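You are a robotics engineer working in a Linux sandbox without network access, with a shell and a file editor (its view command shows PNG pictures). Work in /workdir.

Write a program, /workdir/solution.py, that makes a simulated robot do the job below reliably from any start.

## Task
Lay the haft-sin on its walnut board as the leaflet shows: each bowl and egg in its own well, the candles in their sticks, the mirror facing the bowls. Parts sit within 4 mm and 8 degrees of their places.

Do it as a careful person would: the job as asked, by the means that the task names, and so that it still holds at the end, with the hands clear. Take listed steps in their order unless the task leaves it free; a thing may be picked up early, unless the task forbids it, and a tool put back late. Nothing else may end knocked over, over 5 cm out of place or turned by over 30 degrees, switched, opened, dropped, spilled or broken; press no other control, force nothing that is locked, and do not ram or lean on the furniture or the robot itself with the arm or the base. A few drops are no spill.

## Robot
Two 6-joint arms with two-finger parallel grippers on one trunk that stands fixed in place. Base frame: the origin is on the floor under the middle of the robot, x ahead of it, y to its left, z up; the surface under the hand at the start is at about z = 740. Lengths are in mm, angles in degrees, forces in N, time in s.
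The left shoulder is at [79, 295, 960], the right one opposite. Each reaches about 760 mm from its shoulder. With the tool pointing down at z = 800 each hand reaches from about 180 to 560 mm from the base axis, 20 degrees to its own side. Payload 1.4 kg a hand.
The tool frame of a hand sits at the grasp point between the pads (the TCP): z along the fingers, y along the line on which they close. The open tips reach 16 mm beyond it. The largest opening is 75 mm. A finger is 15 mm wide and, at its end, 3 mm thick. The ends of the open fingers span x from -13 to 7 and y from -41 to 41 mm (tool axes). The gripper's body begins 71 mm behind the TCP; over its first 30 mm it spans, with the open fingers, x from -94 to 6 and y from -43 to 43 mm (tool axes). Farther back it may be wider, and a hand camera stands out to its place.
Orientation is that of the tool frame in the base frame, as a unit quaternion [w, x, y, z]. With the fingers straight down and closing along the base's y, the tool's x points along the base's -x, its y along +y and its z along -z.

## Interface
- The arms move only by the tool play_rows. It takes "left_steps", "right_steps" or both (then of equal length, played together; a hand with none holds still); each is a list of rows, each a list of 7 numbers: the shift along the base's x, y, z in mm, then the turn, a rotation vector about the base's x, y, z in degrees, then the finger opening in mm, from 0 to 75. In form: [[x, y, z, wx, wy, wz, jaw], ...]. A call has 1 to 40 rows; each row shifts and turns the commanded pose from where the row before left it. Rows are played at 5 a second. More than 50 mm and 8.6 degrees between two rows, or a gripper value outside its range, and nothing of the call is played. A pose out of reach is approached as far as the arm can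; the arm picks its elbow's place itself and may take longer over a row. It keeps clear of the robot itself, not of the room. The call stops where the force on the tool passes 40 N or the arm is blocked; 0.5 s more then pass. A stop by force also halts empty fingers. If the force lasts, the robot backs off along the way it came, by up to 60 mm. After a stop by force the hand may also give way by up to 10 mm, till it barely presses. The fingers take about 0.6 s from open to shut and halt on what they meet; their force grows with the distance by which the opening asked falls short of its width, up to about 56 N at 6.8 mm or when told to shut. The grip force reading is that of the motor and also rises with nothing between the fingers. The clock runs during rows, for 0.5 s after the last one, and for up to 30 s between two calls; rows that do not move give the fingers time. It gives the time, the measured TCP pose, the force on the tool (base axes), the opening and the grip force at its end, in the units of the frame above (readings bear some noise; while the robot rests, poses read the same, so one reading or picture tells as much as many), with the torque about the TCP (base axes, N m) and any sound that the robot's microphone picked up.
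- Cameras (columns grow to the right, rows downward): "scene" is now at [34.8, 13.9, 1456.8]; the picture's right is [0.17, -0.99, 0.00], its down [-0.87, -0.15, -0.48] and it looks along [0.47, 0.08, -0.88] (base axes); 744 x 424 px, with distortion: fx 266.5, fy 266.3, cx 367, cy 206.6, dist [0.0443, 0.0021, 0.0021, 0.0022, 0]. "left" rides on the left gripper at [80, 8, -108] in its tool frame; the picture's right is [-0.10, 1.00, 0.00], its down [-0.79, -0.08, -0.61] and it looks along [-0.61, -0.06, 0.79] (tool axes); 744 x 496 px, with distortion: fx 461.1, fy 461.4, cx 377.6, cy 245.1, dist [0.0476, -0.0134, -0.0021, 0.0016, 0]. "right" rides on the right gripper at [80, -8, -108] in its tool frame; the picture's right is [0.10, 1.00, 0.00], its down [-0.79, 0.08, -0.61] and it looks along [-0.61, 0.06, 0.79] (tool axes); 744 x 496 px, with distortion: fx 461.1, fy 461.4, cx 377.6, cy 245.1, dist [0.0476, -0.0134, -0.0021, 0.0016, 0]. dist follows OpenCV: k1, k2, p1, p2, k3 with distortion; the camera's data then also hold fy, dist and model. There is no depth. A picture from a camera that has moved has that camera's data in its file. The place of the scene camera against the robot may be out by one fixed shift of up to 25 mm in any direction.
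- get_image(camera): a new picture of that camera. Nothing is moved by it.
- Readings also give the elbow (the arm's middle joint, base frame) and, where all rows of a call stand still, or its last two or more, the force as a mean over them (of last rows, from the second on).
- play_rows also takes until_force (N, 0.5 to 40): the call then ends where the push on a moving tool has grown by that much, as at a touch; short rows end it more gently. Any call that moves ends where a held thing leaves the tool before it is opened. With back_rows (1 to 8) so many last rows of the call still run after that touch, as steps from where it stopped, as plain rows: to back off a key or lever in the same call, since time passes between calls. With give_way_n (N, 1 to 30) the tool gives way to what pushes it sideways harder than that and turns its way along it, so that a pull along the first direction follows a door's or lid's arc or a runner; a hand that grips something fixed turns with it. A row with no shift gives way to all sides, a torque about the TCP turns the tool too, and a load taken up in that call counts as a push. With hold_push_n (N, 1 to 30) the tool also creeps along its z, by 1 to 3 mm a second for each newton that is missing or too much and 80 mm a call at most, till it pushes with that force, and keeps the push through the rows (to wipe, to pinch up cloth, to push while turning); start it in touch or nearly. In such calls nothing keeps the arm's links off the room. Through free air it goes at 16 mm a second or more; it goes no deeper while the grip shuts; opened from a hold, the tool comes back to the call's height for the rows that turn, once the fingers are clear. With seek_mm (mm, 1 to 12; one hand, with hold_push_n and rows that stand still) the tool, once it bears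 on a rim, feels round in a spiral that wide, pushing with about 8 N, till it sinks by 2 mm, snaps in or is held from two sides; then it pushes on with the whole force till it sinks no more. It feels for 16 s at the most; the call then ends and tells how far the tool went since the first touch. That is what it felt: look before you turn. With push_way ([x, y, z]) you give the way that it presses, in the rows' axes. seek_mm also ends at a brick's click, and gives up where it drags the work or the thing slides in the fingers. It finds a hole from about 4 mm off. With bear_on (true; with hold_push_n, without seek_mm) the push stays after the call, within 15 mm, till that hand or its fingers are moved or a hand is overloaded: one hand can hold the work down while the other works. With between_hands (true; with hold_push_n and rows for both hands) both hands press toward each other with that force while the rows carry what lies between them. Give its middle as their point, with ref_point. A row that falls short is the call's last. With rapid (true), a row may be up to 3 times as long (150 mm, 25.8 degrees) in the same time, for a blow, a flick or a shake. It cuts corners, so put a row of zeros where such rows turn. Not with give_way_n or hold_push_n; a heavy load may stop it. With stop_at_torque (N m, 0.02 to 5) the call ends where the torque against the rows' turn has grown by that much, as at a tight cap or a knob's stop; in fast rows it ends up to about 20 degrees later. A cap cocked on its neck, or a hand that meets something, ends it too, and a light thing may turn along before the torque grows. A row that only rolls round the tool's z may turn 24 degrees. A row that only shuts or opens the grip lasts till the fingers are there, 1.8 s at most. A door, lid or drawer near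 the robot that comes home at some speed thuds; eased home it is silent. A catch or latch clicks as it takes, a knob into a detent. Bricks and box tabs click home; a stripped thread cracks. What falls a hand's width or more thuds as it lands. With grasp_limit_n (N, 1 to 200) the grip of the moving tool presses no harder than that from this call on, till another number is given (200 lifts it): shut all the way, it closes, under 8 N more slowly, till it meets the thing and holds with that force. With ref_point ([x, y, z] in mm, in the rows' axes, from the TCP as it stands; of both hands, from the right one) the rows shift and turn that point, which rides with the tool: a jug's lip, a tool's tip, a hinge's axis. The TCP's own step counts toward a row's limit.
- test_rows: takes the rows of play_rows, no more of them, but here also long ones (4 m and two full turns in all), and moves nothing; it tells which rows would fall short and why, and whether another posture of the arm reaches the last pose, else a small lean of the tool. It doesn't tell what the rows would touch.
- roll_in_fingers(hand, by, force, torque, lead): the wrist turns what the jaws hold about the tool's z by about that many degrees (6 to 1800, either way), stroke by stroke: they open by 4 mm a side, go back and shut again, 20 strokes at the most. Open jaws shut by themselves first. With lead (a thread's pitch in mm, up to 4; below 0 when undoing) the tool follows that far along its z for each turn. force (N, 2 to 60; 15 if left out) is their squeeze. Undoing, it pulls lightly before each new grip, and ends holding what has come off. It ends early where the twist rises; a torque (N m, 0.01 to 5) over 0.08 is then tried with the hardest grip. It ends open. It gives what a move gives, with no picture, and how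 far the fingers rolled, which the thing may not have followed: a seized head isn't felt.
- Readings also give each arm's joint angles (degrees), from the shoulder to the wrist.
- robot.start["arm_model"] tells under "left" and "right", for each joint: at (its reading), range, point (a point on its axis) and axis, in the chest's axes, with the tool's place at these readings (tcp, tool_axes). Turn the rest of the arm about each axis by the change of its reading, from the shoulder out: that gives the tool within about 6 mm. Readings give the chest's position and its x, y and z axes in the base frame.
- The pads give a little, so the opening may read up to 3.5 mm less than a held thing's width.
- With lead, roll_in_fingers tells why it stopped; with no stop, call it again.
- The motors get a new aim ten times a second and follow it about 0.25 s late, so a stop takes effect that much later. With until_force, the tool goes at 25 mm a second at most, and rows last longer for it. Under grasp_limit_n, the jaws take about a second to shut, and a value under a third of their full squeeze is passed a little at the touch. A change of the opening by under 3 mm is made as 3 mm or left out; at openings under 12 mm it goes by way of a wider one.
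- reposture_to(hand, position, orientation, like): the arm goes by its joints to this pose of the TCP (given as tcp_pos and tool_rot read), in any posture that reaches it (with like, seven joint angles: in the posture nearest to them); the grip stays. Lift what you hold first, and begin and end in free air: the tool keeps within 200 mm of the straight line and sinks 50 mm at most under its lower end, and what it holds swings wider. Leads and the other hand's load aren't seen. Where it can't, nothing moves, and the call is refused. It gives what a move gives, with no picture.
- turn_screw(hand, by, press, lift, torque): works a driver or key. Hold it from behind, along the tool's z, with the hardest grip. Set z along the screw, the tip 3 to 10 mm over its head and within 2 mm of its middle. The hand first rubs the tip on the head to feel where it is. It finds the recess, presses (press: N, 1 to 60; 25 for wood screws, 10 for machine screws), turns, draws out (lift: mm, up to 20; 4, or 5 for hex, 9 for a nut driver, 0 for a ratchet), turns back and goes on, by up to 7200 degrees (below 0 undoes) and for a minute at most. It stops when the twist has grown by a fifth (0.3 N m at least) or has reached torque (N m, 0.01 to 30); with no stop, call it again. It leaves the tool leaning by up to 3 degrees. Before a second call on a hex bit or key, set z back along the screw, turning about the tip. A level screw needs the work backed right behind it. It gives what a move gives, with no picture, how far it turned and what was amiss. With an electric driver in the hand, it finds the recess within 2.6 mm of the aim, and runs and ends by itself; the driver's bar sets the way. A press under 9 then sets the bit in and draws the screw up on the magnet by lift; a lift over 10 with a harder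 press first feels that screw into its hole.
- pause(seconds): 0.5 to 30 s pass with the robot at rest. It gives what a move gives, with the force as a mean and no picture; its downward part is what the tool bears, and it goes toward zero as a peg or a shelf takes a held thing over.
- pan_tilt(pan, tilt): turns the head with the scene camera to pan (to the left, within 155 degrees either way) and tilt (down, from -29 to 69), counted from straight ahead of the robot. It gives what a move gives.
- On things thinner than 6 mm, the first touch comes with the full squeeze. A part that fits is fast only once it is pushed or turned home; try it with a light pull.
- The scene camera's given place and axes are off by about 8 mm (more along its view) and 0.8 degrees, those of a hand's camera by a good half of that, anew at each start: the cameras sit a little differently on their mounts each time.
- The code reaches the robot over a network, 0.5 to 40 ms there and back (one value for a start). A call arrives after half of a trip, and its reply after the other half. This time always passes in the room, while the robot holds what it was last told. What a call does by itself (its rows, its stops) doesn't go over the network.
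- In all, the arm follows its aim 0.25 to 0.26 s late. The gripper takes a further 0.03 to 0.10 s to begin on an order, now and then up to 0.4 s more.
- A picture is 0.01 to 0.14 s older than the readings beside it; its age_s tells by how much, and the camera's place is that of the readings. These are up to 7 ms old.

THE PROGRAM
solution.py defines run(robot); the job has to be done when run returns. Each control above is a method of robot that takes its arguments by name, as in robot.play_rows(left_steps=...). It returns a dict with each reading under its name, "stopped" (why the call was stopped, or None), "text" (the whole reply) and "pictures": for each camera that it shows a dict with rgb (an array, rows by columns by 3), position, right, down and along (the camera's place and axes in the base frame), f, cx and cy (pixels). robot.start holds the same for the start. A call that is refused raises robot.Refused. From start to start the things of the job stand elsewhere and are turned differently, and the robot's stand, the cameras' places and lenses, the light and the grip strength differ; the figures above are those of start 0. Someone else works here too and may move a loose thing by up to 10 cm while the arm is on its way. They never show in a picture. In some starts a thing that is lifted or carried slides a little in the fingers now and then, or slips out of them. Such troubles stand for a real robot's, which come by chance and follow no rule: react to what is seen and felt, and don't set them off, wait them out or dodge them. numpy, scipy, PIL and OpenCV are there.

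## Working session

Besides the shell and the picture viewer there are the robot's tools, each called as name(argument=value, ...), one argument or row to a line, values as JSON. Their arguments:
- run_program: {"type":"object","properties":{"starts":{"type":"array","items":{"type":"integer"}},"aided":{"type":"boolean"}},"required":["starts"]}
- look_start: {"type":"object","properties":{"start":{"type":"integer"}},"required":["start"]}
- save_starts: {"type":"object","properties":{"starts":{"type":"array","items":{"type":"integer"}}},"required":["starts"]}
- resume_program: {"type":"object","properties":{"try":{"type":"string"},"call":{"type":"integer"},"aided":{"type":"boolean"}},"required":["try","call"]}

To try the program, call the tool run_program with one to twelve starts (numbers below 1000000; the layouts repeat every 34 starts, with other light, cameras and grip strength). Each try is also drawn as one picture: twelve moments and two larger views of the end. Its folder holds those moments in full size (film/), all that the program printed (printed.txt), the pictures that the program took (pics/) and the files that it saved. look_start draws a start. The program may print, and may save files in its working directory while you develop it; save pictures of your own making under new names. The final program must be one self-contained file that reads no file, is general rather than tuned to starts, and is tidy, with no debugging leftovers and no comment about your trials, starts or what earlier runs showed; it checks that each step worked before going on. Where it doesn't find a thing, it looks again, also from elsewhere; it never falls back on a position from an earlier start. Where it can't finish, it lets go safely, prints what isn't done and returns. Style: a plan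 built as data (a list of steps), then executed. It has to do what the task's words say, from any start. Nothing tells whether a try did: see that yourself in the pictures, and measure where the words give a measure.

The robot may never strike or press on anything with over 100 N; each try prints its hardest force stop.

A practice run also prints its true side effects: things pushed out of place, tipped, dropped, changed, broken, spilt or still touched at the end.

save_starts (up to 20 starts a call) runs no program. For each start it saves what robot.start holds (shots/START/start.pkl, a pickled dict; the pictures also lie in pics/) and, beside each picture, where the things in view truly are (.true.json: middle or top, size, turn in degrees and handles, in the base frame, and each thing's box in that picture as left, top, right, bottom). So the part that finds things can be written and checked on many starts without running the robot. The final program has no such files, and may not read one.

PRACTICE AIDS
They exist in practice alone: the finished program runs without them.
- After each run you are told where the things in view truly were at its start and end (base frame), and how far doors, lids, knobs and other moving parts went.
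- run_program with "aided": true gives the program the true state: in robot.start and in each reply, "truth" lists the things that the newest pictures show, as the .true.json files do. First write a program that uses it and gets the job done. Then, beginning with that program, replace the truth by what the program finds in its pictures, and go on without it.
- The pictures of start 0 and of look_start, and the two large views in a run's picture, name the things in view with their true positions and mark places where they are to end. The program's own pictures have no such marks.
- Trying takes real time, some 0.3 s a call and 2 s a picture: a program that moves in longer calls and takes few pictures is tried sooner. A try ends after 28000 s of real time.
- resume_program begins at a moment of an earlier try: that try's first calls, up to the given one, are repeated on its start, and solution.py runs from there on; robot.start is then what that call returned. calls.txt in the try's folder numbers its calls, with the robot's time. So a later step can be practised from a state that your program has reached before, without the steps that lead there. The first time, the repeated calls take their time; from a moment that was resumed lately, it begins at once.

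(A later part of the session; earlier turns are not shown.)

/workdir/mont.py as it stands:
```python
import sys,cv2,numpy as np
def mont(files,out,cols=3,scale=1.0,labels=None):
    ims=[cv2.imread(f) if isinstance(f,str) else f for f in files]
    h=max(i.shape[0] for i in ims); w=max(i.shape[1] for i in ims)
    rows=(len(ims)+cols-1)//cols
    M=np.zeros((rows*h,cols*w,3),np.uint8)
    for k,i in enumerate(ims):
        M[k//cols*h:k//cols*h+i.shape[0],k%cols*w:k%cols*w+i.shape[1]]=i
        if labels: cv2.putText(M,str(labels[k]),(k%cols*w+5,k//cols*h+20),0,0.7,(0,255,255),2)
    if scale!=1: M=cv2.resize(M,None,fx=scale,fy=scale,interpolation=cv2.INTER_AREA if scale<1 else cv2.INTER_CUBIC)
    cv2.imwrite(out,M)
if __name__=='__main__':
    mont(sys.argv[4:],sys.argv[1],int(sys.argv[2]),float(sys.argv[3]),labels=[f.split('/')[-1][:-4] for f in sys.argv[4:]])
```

run_program(
  starts=[306,307,308,309,310,311,312,313,314,315,316,317],
  aided=false,
)

```text
start 306: the program ran to its end; ended at 1115 s after 605 calls; force stops 0; side effects: none; picture: runs/025_start306/film.png
truly, at the start (base frame, mm): walnut haft-sin board middle [420.0, 90.0, 751.0], turned -90.0 degrees; garlic bowl middle [328.0, 362.0, 772.0], turned -81.0 degrees; sumac bowl middle [391.0, 494.0, 764.0], turned -81.0 degrees; coin bowl middle [490.0, 387.0, 766.0], turned -81.0 degrees; oleaster bowl middle [315.0, 447.0, 768.0], turned -81.0 degrees; apple bowl middle [415.0, 340.0, 779.0], turned -81.0 degrees; sprout bowl middle [473.0, 492.0, 774.0], turned -104.0 degrees; pudding bowl middle [403.0, 417.0, 762.0], turned -81.0 degrees; pink painted egg ornament middle [322.0, -264.0, 776.0], turned -92.0 degrees; brass candlestick middle [405.0, -139.0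, 778.0], turned -92.0 degrees; red candle middle [485.0, -140.0, 786.0], turned -92.0 degrees; yellow painted egg ornament middle [326.0, -164.0, 776.0], turned -92.0 degrees; brass candlestick middle [399.0, -295.0, 778.0], turned -92.0 degrees; red candle middle [479.0, -300.0, 786.0], turned -92.0 degrees; brass mirror foot middle [422.0, -213.0, 756.0], turned -56.0 degrees; arched mirror middle [495.0, -221.0, 801.0], turned -92.0 degrees
truly, at the end (base frame, mm): walnut haft-sin board middle [420.0, 90.0, 751.0], turned -90.0 degrees; garlic bowl middle [347.0, 210.0, 782.0], turned -99.0 degrees; sumac bowl middle [348.0, 130.0, 774.0], turned -150.0 degrees; coin bowl middle [347.0, 50.0, 776.0], turned -142.0 degrees; oleaster bowl middle [348.0, -31.0, 778.0], turned -167.0 degrees; apple bowl middle [424.0, 171.0, 789.0], turned -47.0 degrees; sprout bowl middle [424.0, 90.0, 784.0], turned -127.0 degrees; pudding bowl middle [424.0, 10.0, 772.0], turned -116.0 degrees; pink painted egg ornament middle [424.0, 234.0, 786.0], turned -96.0 degrees; brass candlestick middle [497.0, 203.0, 788.0], turned -55.0 degrees; red candle middle [498.0, 203.0, 849.0], turned -60.0 degrees; yellow painted egg ornament middle [424.0, -52.0, 786.0], turned -57.0 degrees; brass candlestick middle [497.0, -22.0, 788.0], turned -61.0 degrees; red candle middle [498.0, -22.0, 849.0], turned -60.0 degrees; brass mirror foot middle [503.0, 91.0, 766.0], turned -91.0 degrees; arched mirror middle [503.0, 91.0, 819.0], turned -92.0 degrees
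foot: the grip missed the foot; trying again
garlic: the garlic isn't where it was; trying again
The haft-sin is laid.

start 307: the program did not end by itself; ended at 81 s after 44 calls; force stops 0; side effects: none; picture: runs/025_start307/film.png
truly, at the start (base frame, mm): walnut haft-sin board middle [416.0, 93.0, 751.0], turned -95.0 degrees; garlic bowl middle [332.0, 369.0, 772.0], turned -90.0 degrees; sumac bowl middle [415.0, 489.0, 764.0], turned -90.0 degrees; coin bowl middle [496.0, 368.0, 766.0], turned -90.0 degrees; oleaster bowl middle [332.0, 455.0, 768.0], turned -90.0 degrees; apple bowl middle [414.0, 333.0, 779.0], turned -90.0 degrees; sprout bowl middle [508.0, 498.0, 774.0], turned -88.0 degrees; pudding bowl middle [414.0, 411.0, 762.0], turned -90.0 degrees; pink painted egg ornament middle [337.0, -275.0, 776.0], turned -90.0 degrees; brass candlestick middle [415.0, -147.0, 778.0], turned -90.0 degrees; red candle middle [495.0, -145.0, 786.0], turned -90.0 degrees; yellow painted egg ornament middle [337.0, -175.0, 776.0], turned -90.0 degrees; brass candlestick middle [415.0, -303.0, 778.0], turned -90.0 degrees; red candle middle [495.0, -305.0, 786.0], turned -90.0 degrees; brass mirror foot middle [427.0, -234.0, 756.0], turned -101.0 degrees; arched mirror middle [508.0, -225.0, 801.0], turned -90.0 degrees
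truly, at the end (base frame, mm): walnut haft-sin board middle [416.0, 93.0, 751.0], turned -95.0 degrees; garlic bowl middle [332.0, 369.0, 772.0], turned -90.0 degrees; sumac bowl middle [415.0, 489.0, 764.0], turned -90.0 degrees; coin bowl middle [496.0, 368.0, 766.0], turned -90.0 degrees; oleaster bowl middle [332.0, 455.0, 768.0], turned -90.0 degrees; apple bowl middle [414.0, 333.0, 779.0], turned -90.0 degrees; sprout bowl middle [508.0, 498.0, 774.0], turned -88.0 degrees; pudding bowl middle [414.0, 411.0, 762.0], turned -90.0 degrees; pink painted egg ornament middle [337.0, -275.0, 776.0], turned -90.0 degrees; brass candlestick middle [415.0, -147.0, 778.0], turned -90.0 degrees; red candle middle [495.0, -145.0, 786.0], turned -90.0 degrees; yellow painted egg ornament middle [337.0, -175.0, 776.0], turned -90.0 degrees; brass candlestick middle [415.0, -303.0, 778.0], turned -90.0 degrees; red candle middle [495.0, -305.0, 786.0], turned -90.0 degrees; brass mirror foot middle [427.0, -234.0, 756.0], turned -101.0 degrees; arched mirror middle [508.0, -225.0, 801.0], turned -90.0 degrees

start 308: the program did not end by itself; ended at 84 s after 44 calls; force stops 0; side effects: none; picture: runs/025_start308/film.png
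truly, at the start (base frame, mm): walnut haft-sin board middle [516.0, 101.0, 751.0], turned -90.0 degrees; garlic bowl middle [421.0, 368.0, 772.0], turned -92.0 degrees; sumac bowl middle [508.0, 485.0, 764.0], turned -92.0 degrees; coin bowl middle [593.0, 364.0, 766.0], turned 80.0 degrees; oleaster bowl middle [424.0, 454.0, 768.0], turned -92.0 degrees; apple bowl middle [501.0, 330.0, 779.0], turned -92.0 degrees; sprout bowl middle [588.0, 447.0, 774.0], turned -92.0 degrees; pudding bowl middle [505.0, 408.0, 762.0], turned -92.0 degrees; pink painted egg ornament middle [436.0, -272.0, 776.0], turned -91.0 degrees; brass candlestick middle [516.0, -145.0, 778.0], turned -91.0 degrees; red candle middle [596.0, -145.0, 786.0], turned -91.0 degrees; yellow painted egg ornament middle [438.0, -172.0, 776.0], turned -91.0 degrees; brass candlestick middle [499.0, -288.0, 778.0], turned 168.0 degrees; red candle middle [593.0, -305.0, 786.0], turned -91.0 degrees; brass mirror foot middle [515.0, -223.0, 756.0], turned -91.0 degrees; arched mirror middle [608.0, -225.0, 801.0], turned -91.0 degrees
truly, at the end (base frame, mm): walnut haft-sin board middle [516.0, 101.0, 751.0], turned -90.0 degrees; garlic bowl middle [421.0, 368.0, 772.0], turned -92.0 degrees; sumac bowl middle [508.0, 485.0, 764.0], turned -92.0 degrees; coin bowl middle [593.0, 364.0, 766.0], turned 80.0 degrees; oleaster bowl middle [424.0, 454.0, 768.0], turned -92.0 degrees; apple bowl middle [501.0, 330.0, 779.0], turned -92.0 degrees; sprout bowl middle [588.0, 447.0, 774.0], turned -92.0 degrees; pudding bowl middle [505.0, 408.0, 762.0], turned -92.0 degrees; pink painted egg ornament middle [436.0, -272.0, 776.0], turned -91.0 degrees; brass candlestick middle [516.0, -145.0,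 778.0], turned -91.0 degrees; red candle middle [596.0, -145.0, 786.0], turned -91.0 degrees; yellow painted egg ornament middle [438.0, -172.0, 776.0], turned -91.0 degrees; brass candlestick middle [499.0, -288.0, 778.0], turned 168.0 degrees; red candle middle [593.0, -305.0, 786.0], turned -91.0 degrees; brass mirror foot middle [515.0, -223.0, 756.0], turned -91.0 degrees; arched mirror middle [608.0, -225.0, 801.0], turned -91.0 degrees

start 309: the program ran to its end; ended at 925 s after 624 calls; force stops 0; side effects: none; picture: runs/025_start309/film.png
truly, at the start (base frame, mm): walnut haft-sin board middle [475.0, 99.0, 751.0], turned -92.0 degrees; garlic bowl middle [371.0, 372.0, 772.0], turned -92.0 degrees; sumac bowl middle [458.0, 490.0, 764.0], turned -92.0 degrees; coin bowl middle [535.0, 365.0, 766.0], turned -92.0 degrees; oleaster bowl middle [374.0, 458.0, 768.0], turned -92.0 degrees; apple bowl middle [452.0, 334.0, 779.0], turned -92.0 degrees; sprout bowl middle [557.0, 478.0, 774.0], turned -72.0 degrees; pudding bowl middle [455.0, 412.0, 762.0], turned -92.0 degrees; pink painted egg ornament middle [370.0, -272.0, 776.0], turned -93.0 degrees; brass candlestick middle [453.0, -148.0, 778.0], turned -93.0 degrees; red candle middle [533.0, -149.0, 786.0], turned -93.0 degrees; yellow painted egg ornament middle [374.0, -172.0, 776.0], turned -93.0 degrees; brass candlestick middle [477.0, -303.0, 778.0], turned 109.0 degrees; red candle middle [526.0, -309.0, 786.0], turned -93.0 degrees; brass mirror foot middle [450.0, -226.0, 756.0], turned -93.0 degrees; arched mirror middle [543.0, -230.0, 801.0], turned -93.0 degrees
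truly, at the end (base frame, mm): walnut haft-sin board middle [476.0, 99.0, 751.0], turned -92.0 degrees; garlic bowl middle [407.0, 222.0, 782.0], turned -117.0 degrees; sumac bowl middle [404.0, 142.0, 774.0], turned -151.0 degrees; coin bowl middle [401.0, 62.0, 776.0], turned -144.0 degrees; oleaster bowl middle [399.0, -18.0, 778.0], turned -161.0 degrees; apple bowl middle [481.0, 179.0, 789.0], turned -130.0 degrees; sprout bowl middle [479.0, 100.0, 784.0], turned -90.0 degrees; pudding bowl middle [476.0, 19.0, 772.0], turned 169.0 degrees; pink painted egg ornament middle [485.0, 241.0, 786.0], turned -95.0 degrees; brass candlestick middle [557.0, 208.0, 788.0], turned -54.0 degrees; red candle middle [558.0, 208.0, 849.0], turned -60.0 degrees; yellow painted egg ornament middle [475.0, -44.0, 786.0], turned -96.0 degrees; brass candlestick middle [549.0, -15.0, 788.0], turned 139.0 degrees; red candle middle [549.0, -15.0, 849.0], turned -63.0 degrees; brass mirror foot middle [558.0, 97.0, 766.0], turned -92.0 degrees; arched mirror middle [558.0, 98.0, 819.0], turned -94.0 degrees
The haft-sin is laid.

start 310: the program did not end by itself; ended at 82 s after 44 calls; force stops 0; side effects: none; picture: runs/025_start310/film.png
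truly, at the start (base frame, mm): walnut haft-sin board middle [502.0, 88.0, 751.0], turned -87.0 degrees; garlic bowl middle [455.0, 366.0, 772.0], turned -91.0 degrees; sumac bowl middle [539.0, 485.0, 764.0], turned -91.0 degrees; oleaster bowl middle [456.0, 452.0, 768.0], turned -91.0 degrees; apple bowl middle [536.0, 329.0, 779.0], turned -91.0 degrees; sprout bowl middle [643.0, 476.0, 774.0], turned -172.0 degrees; pudding bowl middle [538.0, 407.0, 762.0], turned -91.0 degrees; pink painted egg ornament middle [437.0, -275.0, 776.0], turned -90.0 degrees; brass candlestick middle [516.0, -148.0, 778.0], turned -90.0 degrees; red candle middle [596.0, -147.0, 786.0], turned -90.0 degrees; yellow painted egg ornament middle [438.0, -175.0, 776.0], turned -90.0 degrees; brass candlestick middle [515.0, -304.0, 778.0], turned -90.0 degrees; red candle middle [595.0, -307.0, 786.0], turned -90.0 degrees; brass mirror foot middle [516.0, -226.0, 756.0], turned -90.0 degrees; arched mirror middle [609.0, -227.0, 801.0], turned -90.0 degrees; white candle tray middle [521.0, -226.0, 750.0], turned -90.0 degrees
truly, at the end (base frame, mm): walnut haft-sin board middle [502.0, 88.0, 751.0], turned -87.0 degrees; garlic bowl middle [455.0, 366.0, 772.0], turned -91.0 degrees; sumac bowl middle [539.0, 485.0, 764.0], turned -91.0 degrees; coin bowl middle [619.0, 363.0, 766.0], turned -91.0 degrees; oleaster bowl middle [456.0, 452.0, 768.0], turned -91.0 degrees; apple bowl middle [536.0, 329.0, 779.0], turned -91.0 degrees; sprout bowl middle [643.0, 476.0, 774.0], turned -172.0 degrees; pudding bowl middle [538.0, 407.0, 762.0], turned -91.0 degrees; pink painted egg ornament middle [437.0, -275.0, 776.0], turned -90.0 degrees; brass candlestick middle [516.0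, -148.0, 778.0], turned -90.0 degrees; red candle middle [596.0, -147.0, 786.0], turned -90.0 degrees; yellow painted egg ornament middle [438.0, -175.0, 776.0], turned -90.0 degrees; brass candlestick middle [515.0, -304.0, 778.0], turned -90.0 degrees; red candle middle [595.0, -307.0, 786.0], turned -90.0 degrees; brass mirror foot middle [516.0, -226.0, 756.0], turned -90.0 degrees; arched mirror middle [609.0, -227.0, 801.0], turned -90.0 degrees

start 311: the program ran to its end; ended at 1129 s after 676 calls; force stops 0; side effects: none; picture: runs/025_start311/film.png
truly, at the start (base frame, mm): walnut haft-sin board middle [472.0, 84.0, 751.0], turned -89.0 degrees; garlic bowl middle [397.0, 381.0, 772.0], turned -95.0 degrees; sumac bowl middle [489.0, 495.0, 764.0], turned -95.0 degrees; oleaster bowl middle [404.0, 466.0, 768.0], turned -95.0 degrees; apple bowl middle [476.0, 339.0, 779.0], turned -95.0 degrees; sprout bowl middle [590.0, 485.0, 774.0], turned 71.0 degrees; pudding bowl middle [482.0, 417.0, 762.0], turned -95.0 degrees; pink painted egg ornament middle [387.0, -275.0, 776.0], turned -90.0 degrees; brass candlestick middle [465.0, -147.0, 778.0], turned -90.0 degrees; red candle middle [545.0, -145.0, 786.0], turned -90.0 degrees; yellow painted egg ornament middle [387.0, -175.0, 776.0], turned -90.0 degrees; brass candlestick middle [465.0, -303.0, 778.0], turned -90.0 degrees; red candle middle [545.0, -305.0, 786.0], turned -90.0 degrees; brass mirror foot middle [488.0, -209.0, 756.0], turned 145.0 degrees; arched mirror middle [558.0, -225.0, 801.0], turned -90.0 degrees; white candle tray middle [470.0, -225.0, 750.0], turned -90.0 degrees
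truly, at the end (base frame, mm): walnut haft-sin board middle [472.0, 84.0, 751.0], turned -89.0 degrees; garlic bowl middle [398.0, 203.0, 782.0], turned -113.0 degrees; sumac bowl middle [399.0, 123.0, 774.0], turned -165.0 degrees; coin bowl middle [401.0, 44.0, 776.0], turned -36.0 degrees; oleaster bowl middle [402.0, -38.0, 778.0], turned -165.0 degrees; apple bowl middle [475.0, 164.0, 789.0], turned -128.0 degrees; sprout bowl middle [475.0, 84.0, 784.0], turned 56.0 degrees; pudding bowl middle [477.0, 5.0, 772.0], turned 174.0 degrees; pink painted egg ornament middle [475.0, 227.0, 786.0], turned -107.0 degrees; brass candlestick middle [549.0, 198.0, 788.0], turned -53.0 degrees; red candle middle [549.0, 198.0, 848.0], turned -59.0 degrees; yellow painted egg ornament middle [479.0, -60.0, 786.0], turned -86.0 degrees; brass candlestick middle [552.0, -26.0, 788.0], turned -62.0 degrees; red candle middle [553.0, -26.0, 849.0], turned -51.0 degrees; brass mirror foot middle [554.0, 86.0, 766.0], turned -89.0 degrees; arched mirror middle [555.0, 87.0, 819.0], turned -90.0 degrees
left stick: the stick isn't where it was; trying again
The haft-sin is laid.

start 312: the program ran to its end; ended at 860 s after 565 calls; force stops 0; side effects: none; picture: runs/025_start312/film.png
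truly, at the start (base frame, mm): walnut haft-sin board middle [456.0, -10.0, 751.0], turned -91.0 degrees; garlic bowl middle [373.0, 264.0, 772.0], turned -92.0 degrees; sumac bowl middle [459.0, 382.0, 764.0], turned -92.0 degrees; oleaster bowl middle [376.0, 350.0, 768.0], turned -92.0 degrees; apple bowl middle [454.0, 226.0, 779.0], turned -92.0 degrees; sprout bowl middle [550.0, 377.0, 774.0], turned 31.0 degrees; pudding bowl middle [457.0, 304.0, 762.0], turned -92.0 degrees; pink painted egg ornament middle [387.0, -375.0, 776.0], turned -90.0 degrees; brass candlestick middle [465.0, -247.0, 778.0], turned -90.0 degrees; red candle middle [545.0, -245.0, 786.0], turned -90.0 degrees; yellow painted egg ornament middle [387.0, -275.0, 776.0], turned -90.0 degrees; brass candlestick middle [456.0, -397.0, 778.0], turned 87.0 degrees; red candle middle [545.0, -405.0, 786.0], turned -90.0 degrees; brass mirror foot middle [489.0, -338.0, 756.0], turned -167.0 degrees; arched mirror middle [558.0, -325.0, 801.0], turned -90.0 degrees; white candle tray middle [470.0, -325.0, 750.0], turned -90.0 degrees
truly, at the end (base frame, mm): walnut haft-sin board middle [457.0, -10.0, 751.0], turned -91.0 degrees; garlic bowl middle [385.0, 112.0, 782.0], turned -125.0 degrees; sumac bowl middle [385.0, 32.0, 774.0], turned -152.0 degrees; coin bowl middle [383.0, -48.0, 776.0], turned -133.0 degrees; oleaster bowl middle [382.0, -128.0, 778.0], turned -153.0 degrees; apple bowl middle [461.0, 70.0, 789.0], turned -41.0 degrees; sprout bowl middle [460.0, -10.0, 784.0], turned 25.0 degrees; pudding bowl middle [460.0, -89.0, 772.0], turned 164.0 degrees; pink painted egg ornament middle [462.0, 132.0, 786.0], turned -9.0 degrees; brass candlestick middle [537.0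, 101.0, 788.0], turned -58.0 degrees; red candle middle [537.0, 101.0, 849.0], turned -37.0 degrees; yellow painted egg ornament middle [457.0, -152.0, 786.0], turned -54.0 degrees; brass candlestick middle [531.0, -123.0, 788.0], turned 122.0 degrees; red candle middle [531.0, -124.0, 848.0], turned -68.0 degrees; brass mirror foot middle [538.0, -10.0, 766.0], turned -91.0 degrees; arched mirror middle [538.0, -10.0, 819.0], turned -91.0 degrees
The haft-sin is laid.

start 313: the program ran to its end; ended at 1098 s after 655 calls; force stops 0; side effects: none; picture: runs/025_start313/film.png
truly, at the start (base frame, mm): walnut haft-sin board middle [415.0, 48.0, 751.0], turned -89.0 degrees; garlic bowl middle [316.0, 329.0, 772.0], turned -94.0 degrees; sumac bowl middle [406.0, 444.0, 764.0], turned -94.0 degrees; coin bowl middle [479.0, 318.0, 766.0], turned -94.0 degrees; oleaster bowl middle [322.0, 414.0, 768.0], turned -94.0 degrees; apple bowl middle [395.0, 288.0, 779.0], turned -94.0 degrees; sprout bowl middle [508.0, 395.0, 774.0], turned 19.0 degrees; pudding bowl middle [400.0, 366.0, 762.0], turned -94.0 degrees; pink painted egg ornament middle [308.0, -315.0, 776.0], turned -96.0 degrees; brass candlestick middle [399.0, -196.0, 778.0], turned -96.0 degrees; red candle middle [479.0, -202.0, 786.0], turned -96.0 degrees; yellow painted egg ornament middle [319.0, -215.0, 776.0], turned -96.0 degrees; brass candlestick middle [409.0, -368.0, 778.0], turned 87.0 degrees; red candle middle [462.0, -361.0, 786.0], turned -96.0 degrees; brass mirror foot middle [391.0, -273.0, 756.0], turned -96.0 degrees; arched mirror middle [484.0, -283.0, 801.0], turned -96.0 degrees
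truly, at the end (base frame, mm): walnut haft-sin board middle [415.0, 48.0, 751.0], turned -89.0 degrees; garlic bowl middle [340.0, 167.0, 782.0], turned -155.0 degrees; sumac bowl middle [342.0, 87.0, 774.0], turned -162.0 degrees; coin bowl middle [343.0, 7.0, 776.0], turned -152.0 degrees; oleaster bowl middle [344.0, -73.0, 778.0], turned -170.0 degrees; apple bowl middle [418.0, 128.0, 789.0], turned -127.0 degrees; sprout bowl middle [418.0, 48.0, 784.0], turned 13.0 degrees; pudding bowl middle [420.0, -31.0, 772.0], turned 173.0 degrees; pink painted egg ornament middle [416.0, 191.0, 786.0], turned -60.0 degrees; brass candlestick middle [493.0, 162.0, 788.0], turned -57.0 degrees; red candle middle [494.0, -63.0, 849.0], turned -61.0 degrees; yellow painted egg ornament middle [420.0, -95.0, 786.0], turned -86.0 degrees; brass candlestick middle [493.0, -63.0, 788.0], turned 125.0 degrees; red candle middle [493.0, 162.0, 848.0], turned -52.0 degrees; brass mirror foot middle [498.0, 50.0, 766.0], turned -89.0 degrees; arched mirror middle [497.0, 50.0, 819.0], turned -90.0 degrees
The haft-sin is laid.

start 314: the program ran to its end; ended at 877 s after 608 calls; force stops 0; side effects: none; picture: runs/025_start314/film.png
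truly, at the start (base frame, mm): walnut haft-sin board middle [359.0, -14.0, 751.0], turned -91.0 degrees; garlic bowl middle [286.0, 275.0, 772.0], turned -93.0 degrees; sumac bowl middle [375.0, 391.0, 764.0], turned -93.0 degrees; coin bowl middle [466.0, 264.0, 766.0], turned -97.0 degrees; oleaster bowl middle [291.0, 361.0, 768.0], turned -93.0 degrees; apple bowl middle [366.0, 236.0, 779.0], turned -93.0 degrees; sprout bowl middle [455.0, 351.0, 774.0], turned -93.0 degrees; pudding bowl middle [371.0, 313.0, 762.0], turned -93.0 degrees; pink painted egg ornament middle [288.0, -380.0, 776.0], turned -88.0 degrees; brass candlestick middle [362.0, -249.0, 778.0], turned -88.0 degrees; red candle middle [442.0, -244.0, 786.0], turned -88.0 degrees; yellow painted egg ornament middle [285.0, -280.0, 776.0], turned -88.0 degrees; brass candlestick middle [347.0, -396.0, 778.0], turned 100.0 degrees; red candle middle [447.0, -404.0, 786.0], turned -88.0 degrees; brass mirror foot middle [364.0, -327.0, 756.0], turned -88.0 degrees; arched mirror middle [457.0, -324.0, 801.0], turned -88.0 degrees
truly, at the end (base frame, mm): walnut haft-sin board middle [360.0, -14.0, 751.0], turned -91.0 degrees; garlic bowl middle [290.0, 108.0, 782.0], turned -114.0 degrees; sumac bowl middle [288.0, 28.0, 774.0], turned -165.0 degrees; coin bowl middle [286.0, -52.0, 776.0], turned -146.0 degrees; oleaster bowl middle [284.0, -132.0, 778.0], turned 164.0 degrees; apple bowl middle [365.0, 66.0, 789.0], turned -47.0 degrees; sprout bowl middle [363.0, -13.0, 784.0], turned -94.0 degrees; pudding bowl middle [362.0, -94.0, 772.0], turned 175.0 degrees; pink painted egg ornament middle [367.0, 128.0, 786.0], turned 24.0 degrees; brass candlestick middle [439.0, 96.0,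 788.0], turned -52.0 degrees; red candle middle [439.0, 96.0, 849.0], turned -51.0 degrees; yellow painted egg ornament middle [360.0, -157.0, 786.0], turned -98.0 degrees; brass candlestick middle [434.0, -128.0, 788.0], turned 142.0 degrees; red candle middle [433.0, -128.0, 849.0], turned -60.0 degrees; brass mirror foot middle [442.0, -15.0, 766.0], turned -91.0 degrees; arched mirror middle [442.0, -15.0, 819.0], turned -91.0 degrees
The haft-sin is laid.

start 315: the program ran to its end; ended at 1165 s after 647 calls; force stops 0; side effects: none; picture: runs/025_start315/film.png
truly, at the start (base frame, mm): walnut haft-sin board middle [504.0, 37.0, 751.0], turned -88.0 degrees; garlic bowl middle [425.0, 325.0, 772.0], turned -92.0 degrees; sumac bowl middle [512.0, 443.0, 764.0], turned -92.0 degrees; coin bowl middle [589.0, 319.0, 766.0], turned -92.0 degrees; oleaster bowl middle [429.0, 411.0, 768.0], turned -92.0 degrees; apple bowl middle [506.0, 287.0, 779.0], turned -92.0 degrees; sprout bowl middle [593.0, 405.0, 774.0], turned -92.0 degrees; pudding bowl middle [509.0, 365.0, 762.0], turned -92.0 degrees; pink painted egg ornament middle [437.0, -325.0, 776.0], turned -90.0 degrees; brass candlestick middle [515.0, -197.0, 778.0], turned -90.0 degrees; red candle middle [595.0, -195.0, 786.0], turned -90.0 degrees; yellow painted egg ornament middle [437.0, -225.0, 776.0], turned -90.0 degrees; brass candlestick middle [520.0, -363.0, 778.0], turned -90.0 degrees; red candle middle [595.0, -355.0, 786.0], turned -90.0 degrees; brass mirror foot middle [526.0, -252.0, 756.0], turned 11.0 degrees; arched mirror middle [608.0, -275.0, 801.0], turned -90.0 degrees
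truly, at the end (base frame, mm): walnut haft-sin board middle [505.0, 38.0, 751.0], turned -88.0 degrees; garlic bowl middle [428.0, 156.0, 782.0], turned -127.0 degrees; sumac bowl middle [431.0, 76.0, 774.0], turned -150.0 degrees; coin bowl middle [433.0, -4.0, 776.0], turned -133.0 degrees; oleaster bowl middle [438.0, -84.0, 778.0], turned -154.0 degrees; apple bowl middle [505.0, 119.0, 789.0], turned -132.0 degrees; sprout bowl middle [508.0, 39.0, 784.0], turned -92.0 degrees; pudding bowl middle [511.0, -42.0, 772.0], turned -117.0 degrees; pink painted egg ornament middle [503.0, 181.0, 786.0], turned -65.0 degrees; brass candlestick middle [578.0, 152.0, 788.0], turned -58.0 degrees; red candle middle [585.0, -71.0, 849.0], turned -77.0 degrees; yellow painted egg ornament middle [513.0, -105.0, 786.0], turned -48.0 degrees; brass candlestick middle [585.0, -71.0, 788.0], turned -58.0 degrees; red candle middle [578.0, 152.0, 848.0], turned -62.0 degrees; brass mirror foot middle [586.0, 42.0, 766.0], turned 92.0 degrees; arched mirror middle [586.0, 42.0, 819.0], turned -89.0 degrees
The haft-sin is laid.

start 316: the program ran to its end; ended at 2305 s after 1198 calls; force stops 0; side effects: sin stick on the floor; sin candle on the floor; picture: runs/025_start316/film.png
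truly, at the start (base frame, mm): walnut haft-sin board middle [421.0, 0.0, 751.0], turned -89.0 degrees; garlic bowl middle [338.0, 276.0, 772.0], turned -94.0 degrees; sumac bowl middle [427.0, 391.0, 764.0], turned -94.0 degrees; coin bowl middle [501.0, 265.0, 766.0], turned -94.0 degrees; oleaster bowl middle [343.0, 361.0, 768.0], turned -94.0 degrees; apple bowl middle [417.0, 235.0, 779.0], turned -94.0 degrees; sprout bowl middle [507.0, 351.0, 774.0], turned -94.0 degrees; pudding bowl middle [422.0, 313.0, 762.0], turned -94.0 degrees; pink painted egg ornament middle [345.0, -371.0, 776.0], turned -93.0 degrees; brass candlestick middle [430.0, -248.0, 778.0], turned -93.0 degrees; red candle middle [510.0, -251.0, 786.0], turned -93.0 degrees; yellow painted egg ornament middle [350.0, -271.0, 776.0], turned -93.0 degrees; brass candlestick middle [421.0, -404.0, 778.0], turned -93.0 degrees; red candle middle [501.0, -410.0, 786.0], turned -93.0 degrees; brass mirror foot middle [425.0, -326.0, 756.0], turned -93.0 degrees; arched mirror middle [518.0, -331.0, 801.0], turned -93.0 degrees
truly, at the end (base frame, mm): walnut haft-sin board middle [415.0, 185.0, 751.0], turned -85.0 degrees; garlic bowl middle [332.0, 298.0, 782.0], turned -125.0 degrees; sumac bowl middle [340.0, 218.0, 774.0], turned -151.0 degrees; coin bowl middle [346.0, 139.0, 776.0], turned -144.0 degrees; oleaster bowl middle [354.0, 60.0, 778.0], turned -166.0 degrees; apple bowl middle [412.0, 265.0, 789.0], turned -137.0 degrees; sprout bowl middle [418.0, 186.0, 784.0], turned -153.0 degrees; pudding bowl middle [426.0, 107.0, 772.0], turned 150.0 degrees; pink painted egg ornament middle [405.0, 328.0, 786.0], turned 73.0 degrees; red candle middle [482.0, 303.0, 848.0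], turned -33.0 degrees; yellow painted egg ornament middle [431.0, 43.0, 786.0], turned -84.0 degrees; brass candlestick middle [482.0, 303.0, 788.0], turned -31.0 degrees; brass mirror foot middle [498.0, 194.0, 766.0], turned -85.0 degrees; arched mirror middle [626.0, 136.0, 744.0], turned -169.0 degrees; cream bowl tray middle [399.0, 492.0, 745.0], turned -88.0 degrees; white candle tray middle [426.0, -321.0, 750.0], turned -98.0 degrees
mirror: the mirror can't be made out in the fingers; trying again
mirror: the mirror isn't in its place; trying again
Looking about: the apple has been moved
Looking about: the sprouts has been moved
mirror: the mirror can't be reached
Looking about: the sumac has been moved
Looking about: the samanu has been moved
Looking about: the senjed has been moved
Looking about: the coins has been moved
apple: something near the apple has been moved; trying again
Looking about: the garlic has been moved
pink egg: something near the pink egg has been moved; trying again
Looking about: the yellow egg has been moved
Looking over the board: the stick isn't in its place
Looking over the board: the candle isn't in its place
Looking about: the mirror has been moved
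right candle: the candle isn't where it was; trying again
right candle: the grip missed the candle; trying again
Letting go: the left arm was stopped: stopped in row 3 (left hand): the held thing left the tool; the commanded pose is now the measured one
right candle: no candle has been found
mirror: the mirror can't be reached
Looking over the board: the samanu isn't in its place
Looking over the board: the stick isn't in its place
right stick: the stick can't be reached
right candle: the right stick isn't in place
mirror: the mirror can't be reached
Not done: right stick, right candle, mirror

start 317: the program did not end by itself; ended at 83 s after 44 calls; force stops 0; side effects: none; picture: runs/025_start317/film.png
truly, at the start (base frame, mm): walnut haft-sin board middle [400.0, 43.0, 751.0], turned -94.0 degrees; garlic bowl middle [315.0, 330.0, 772.0], turned -96.0 degrees; sumac bowl middle [410.0, 442.0, 764.0], turned -96.0 degrees; coin bowl middle [478.0, 312.0, 766.0], turned -96.0 degrees; oleaster bowl middle [324.0, 416.0, 768.0], turned -96.0 degrees; apple bowl middle [393.0, 287.0, 779.0], turned -96.0 degrees; sprout bowl middle [488.0, 398.0, 774.0], turned -96.0 degrees; pudding bowl middle [401.0, 364.0, 762.0], turned -96.0 degrees; pink painted egg ornament middle [337.0, -325.0, 776.0], turned -90.0 degrees; brass candlestick middle [415.0, -197.0, 778.0], turned -90.0 degrees; red candle middle [495.0, -195.0, 786.0], turned -90.0 degrees; yellow painted egg ornament middle [337.0, -225.0, 776.0], turned -90.0 degrees; brass candlestick middle [415.0, -353.0, 778.0], turned -90.0 degrees; red candle middle [495.0, -355.0, 786.0], turned -90.0 degrees; brass mirror foot middle [415.0, -275.0, 756.0], turned -90.0 degrees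; arched mirror middle [508.0, -275.0, 801.0], turned -90.0 degrees
truly, at the end (base frame, mm): walnut haft-sin board middle [400.0, 43.0, 751.0], turned -94.0 degrees; garlic bowl middle [315.0, 330.0, 772.0], turned -96.0 degrees; sumac bowl middle [410.0, 442.0, 764.0], turned -96.0 degrees; coin bowl middle [478.0, 312.0, 766.0], turned -96.0 degrees; oleaster bowl middle [324.0, 416.0, 768.0], turned -96.0 degrees; apple bowl middle [393.0, 287.0, 779.0], turned -96.0 degrees; sprout bowl middle [488.0, 398.0, 774.0], turned -96.0 degrees; pudding bowl middle [401.0, 364.0, 762.0], turned -96.0 degrees; pink painted egg ornament middle [337.0, -325.0, 776.0], turned -90.0 degrees; brass candlestick middle [415.0, -197.0, 778.0], turned -90.0 degrees; red candle middle [495.0, -195.0, 786.0], turned -90.0 degrees; yellow painted egg ornament middle [337.0, -225.0, 776.0], turned -90.0 degrees; brass candlestick middle [415.0, -353.0, 778.0], turned -90.0 degrees; red candle middle [495.0, -355.0, 786.0], turned -90.0 degrees; brass mirror foot middle [415.0, -275.0, 756.0], turned -90.0 degrees; arched mirror middle [508.0, -275.0, 801.0], turned -90.0 degrees
```

```bash
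cd /workdir; for s in 307 308 310 317; do echo == $s; ls runs/025_start$s; cat runs/025_start$s/printed.txt | tail -20; tail -3 runs/025_start$s/calls.txt | cut -c1-300; done; free -m; nproc
```

```text
== 307
calls.txt
film
film.png
pics
printed.txt
solution.py
42 78.7 s get_image
43 81.1 s play_rows
44 81.1 s get_image
== 308
calls.txt
film
film.png
pics
printed.txt
solution.py
42 81.2 s get_image
43 83.8 s play_rows
44 83.9 s get_image
== 310
calls.txt
film
film.png
pics
printed.txt
solution.py
42 79.4 s get_image
43 81.8 s play_rows
44 81.8 s get_image
== 317
calls.txt
film
film.png
pics
printed.txt
solution.py
42 80.4 s get_image
43 83.0 s play_rows
44 83.0 s get_image
               total        used        free      shared  buff/cache   available
Mem:            3984         337        3674          13         193        3647
Swap:              0           0           0
2
```

View /workdir/runs/025_start316/film.png

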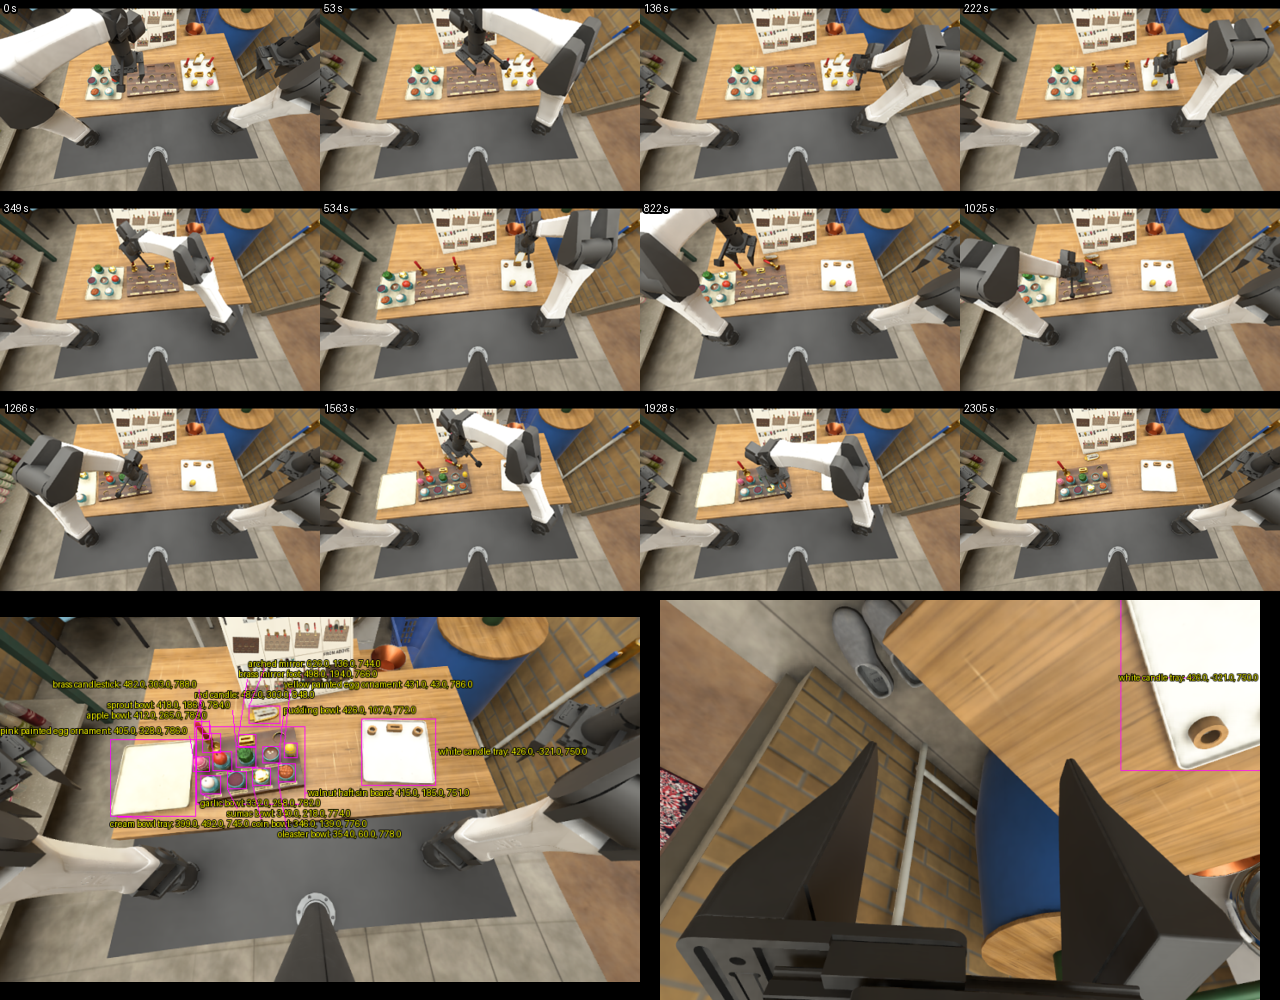

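```bash
cd /workdir; ls runs/025_start316/pics/*.png | sed 's/.*\///' | tr '\n' ' ' | cut -c1-1500; echo; grep get_image runs/025_start316/calls.txt | awk '{printf "%d:c%s:%s ", NR,$1,$2}' | cut -c1-1400
```

```text
000_left.png 000_right.png 000_scene.png 004_scene.png 007_left.png 009_left.png 012_left.png 014_left.png 017_left.png 019_left.png 022_left.png 024_left.png 026_left.png 029_left.png 033_right.png 035_right.png 038_right.png 040_right.png 043_right.png 045_right.png 049_right.png 051_right.png 054_right.png 056_right.png 060_right.png 067_right.png 071_right.png 075_right.png 085_right.png 090_right.png 092_right.png 099_right.png 1017_left.png 1019_left.png 1021_left.png 1023_left.png 1025_left.png 1027_left.png 1029_left.png 1031_left.png 1033_left.png 1035_left.png 1037_left.png 103_right.png 1041_right.png 1043_right.png 1045_right.png 1047_right.png 1049_right.png 1051_right.png 1053_right.png 1055_right.png 1057_right.png 1059_right.png 1061_right.png 1064_left.png 1066_left.png 1068_left.png 106_right.png 1070_left.png 1072_left.png 1074_left.png 1076_left.png 1079_right.png 1081_right.png 1083_right.png 1085_right.png 1087_right.png 1090_right.png 1092_right.png 1094_right.png 1096_right.png 1099_left.png 1101_left.png 1103_left.png 1105_left.png 1107_left.png 1109_left.png 1111_left.png 1113_left.png 1115_left.png 1117_left.png 1120_right.png 1122_right.png 1124_right.png 1126_right.png 1128_right.png 1130_right.png 1133_right.png 1135_right.png 1137_right.png 1139_right.png 1141_right.png 1144_left.png 1146_left.png 1148_left.png 1150_left.png 1152_left.png 1154_left.png 1156_left.png 1158_left.png 1160_left.png 1162_left.png 1164_left.png 1167_right.png 1169_righ

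1:c3:7.4 2:c5:13.7 3:c7:17.2 4:c9:20.5 5:c11:23.6 6:c13:27.7 7:c15:31.2 8:c17:36.3 9:c19:38.8 10:c21:41.2 11:c23:43.8 12:c26:52.9 13:c28:56.5 14:c30:60.4 15:c32:65.0 16:c34:70.4 17:c36:75.2 18:c38:81.6 19:c40:84.8 20:c42:88.2 21:c44:95.2 22:c46:128.5 23:c52:138.0 24:c55:148.3 25:c59:153.8 26:c68:164.8 27:c72:171.1 28:c74:176.0 29:c80:185.2 30:c83:190.7 31:c86:196.0 32:c95:207.3 33:c99:213.9 34:c101:218.0 35:c107:228.2 36:c110:236.5 37:c121:250.1 38:c132:262.7 39:c145:278.6 40:c149:284.2 41:c151:288.4 42:c157:297.7 43:c160:306.7 44:c166:315.0 45:c179:331.1 46:c181:333.2 47:c191:346.9 48:c197:355.1 49:c206:367.1 50:c231:398.4 51:c235:404.4 52:c237:410.9 53:c243:420.6 54:c246:429.1 55:c251:436.0 56:c272:462.1 57:c276:467.9 58:c278:472.6 59:c284:481.5 60:c287:490.5 61:c290:500.0 62:c301:516.6 63:c305:523.3 64:c310:529.6 65:c324:548.1 66:c326:550.0 67:c333:559.3 68:c337:563.8 69:c352:584.7 70:c354:586.6 71:c359:593.5 72:c362:597.2 73:c376:615.2 74:c379:623.8 75:c381:632.1 76:c386:638.6 77:c390:643.7 78:c393:647.4 79:c412:671.6 80:c418:682.8 81:c420:689.7 82:c422:702.5 83:c427:710.1 84:c430:720.7 85:c441:736.7 86:c454:753.9 87:c458:759.5 88:c462:776.4 89:c464:780.6 90:c467:787.0 91:c469:794.8 92:c471:808.0 93:c473:821.9 94:c475:834.5 95:c477:846.2 96:c479:853.2 97:c481:860.7 98:c483:868.9 99:c485:877.7 100:c487:885.6 101:c489:894.7 102:c491:902.4 103:c493:911.0 104:c495:918.3 105:c49
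```

```bash
cd /workdir; cat > pm.py <<'EOF'
import sys,glob
from mont import mont
run,a,b=sys.argv[1],int(sys.argv[2]),int(sys.argv[3]);cols=int(sys.argv[4]) if len(sys.argv)>4 else 4
fs=[f for f in sorted(glob.glob(f'runs/{run}/pics/*.png'),key=lambda f:int(f.split('/')[-1].split('_')[0])) if '/000_' not in f]
fs=fs[a-1:b];mont(fs,'v/m.png',cols,2.2/cols,[f'{a+k} '+f.split('/')[-1][:-4] for k,f in enumerate(fs)])
EOF
python3 pm.py 025_start316 39 58 4
```

```text
(no output)
```

View /workdir/v/m.png

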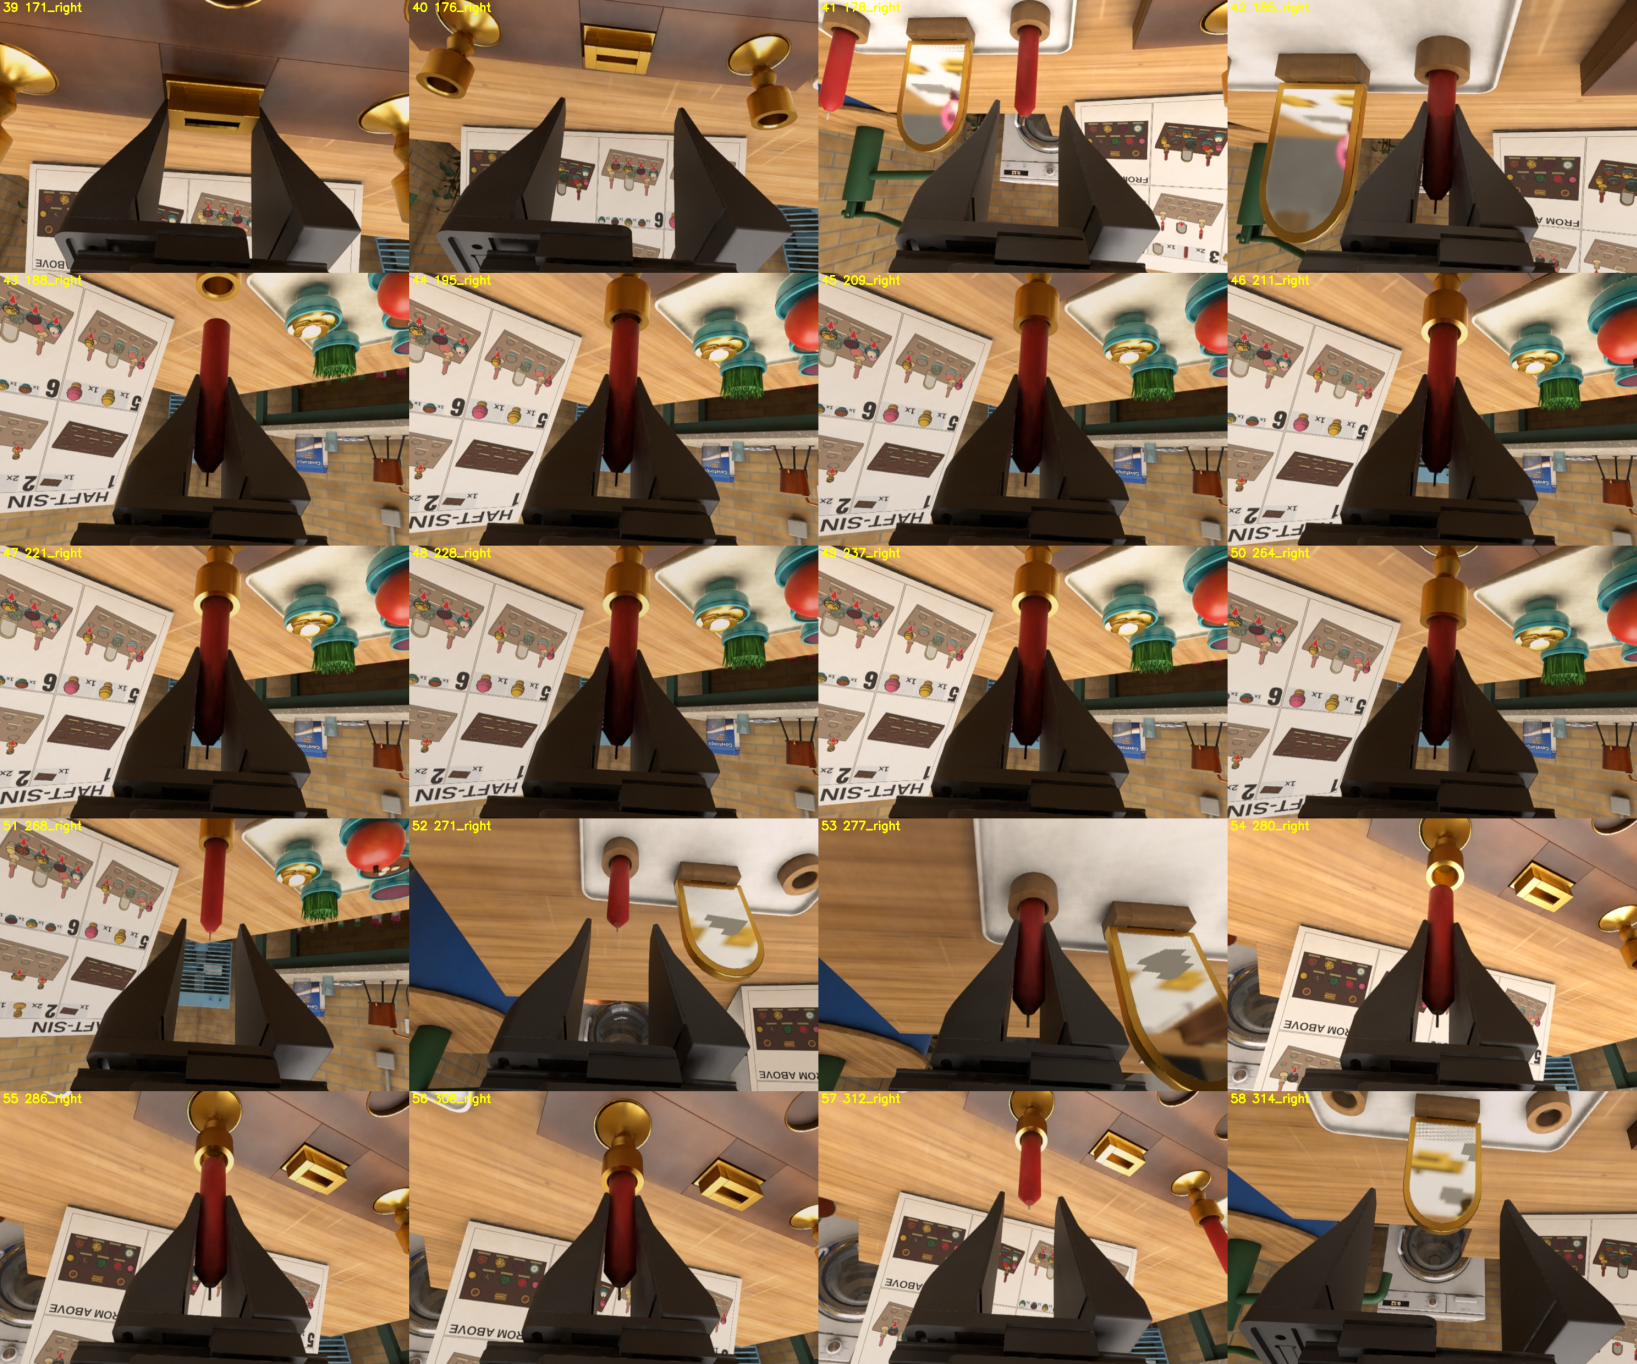

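```bash
cd /workdir; python3 pm.py 025_start316 58 69 4; awk '$1>=277 && $1<=312' runs/025_start316/calls.txt | awk '{printf "%s:%s:%s ", $1,$2,substr($4,1,3)}'
```

```text
277:472.4:pla 278:472.6:get 279:475.1:pla 280:476.8:pla 281:477.9:pla 282:479.2:pla 283:481.2:pla 284:481.5:get 285:483.8:pla 286:490.3:pla 287:490.5:get 288:493.4:pla 289:499.8:pla 290:500.0:get 291:503.3:pla 292:504.9:pla 293:506.8:pla 294:508.4:pla 295:509.5:pla 296:510.6:pla 297:512.3:pla 298:513.9:pla 299:515.2:pla 300:516.3:pla 301:516.6:get 302:520.0:pla 303:521.5:pla 304:523.1:pla 305:523.3:get 306:525.6:pla 307:526.7:pla 308:527.8:pla 309:529.4:pla 310:529.6:get 311:531.0:pla 312:532.1:pla 
```

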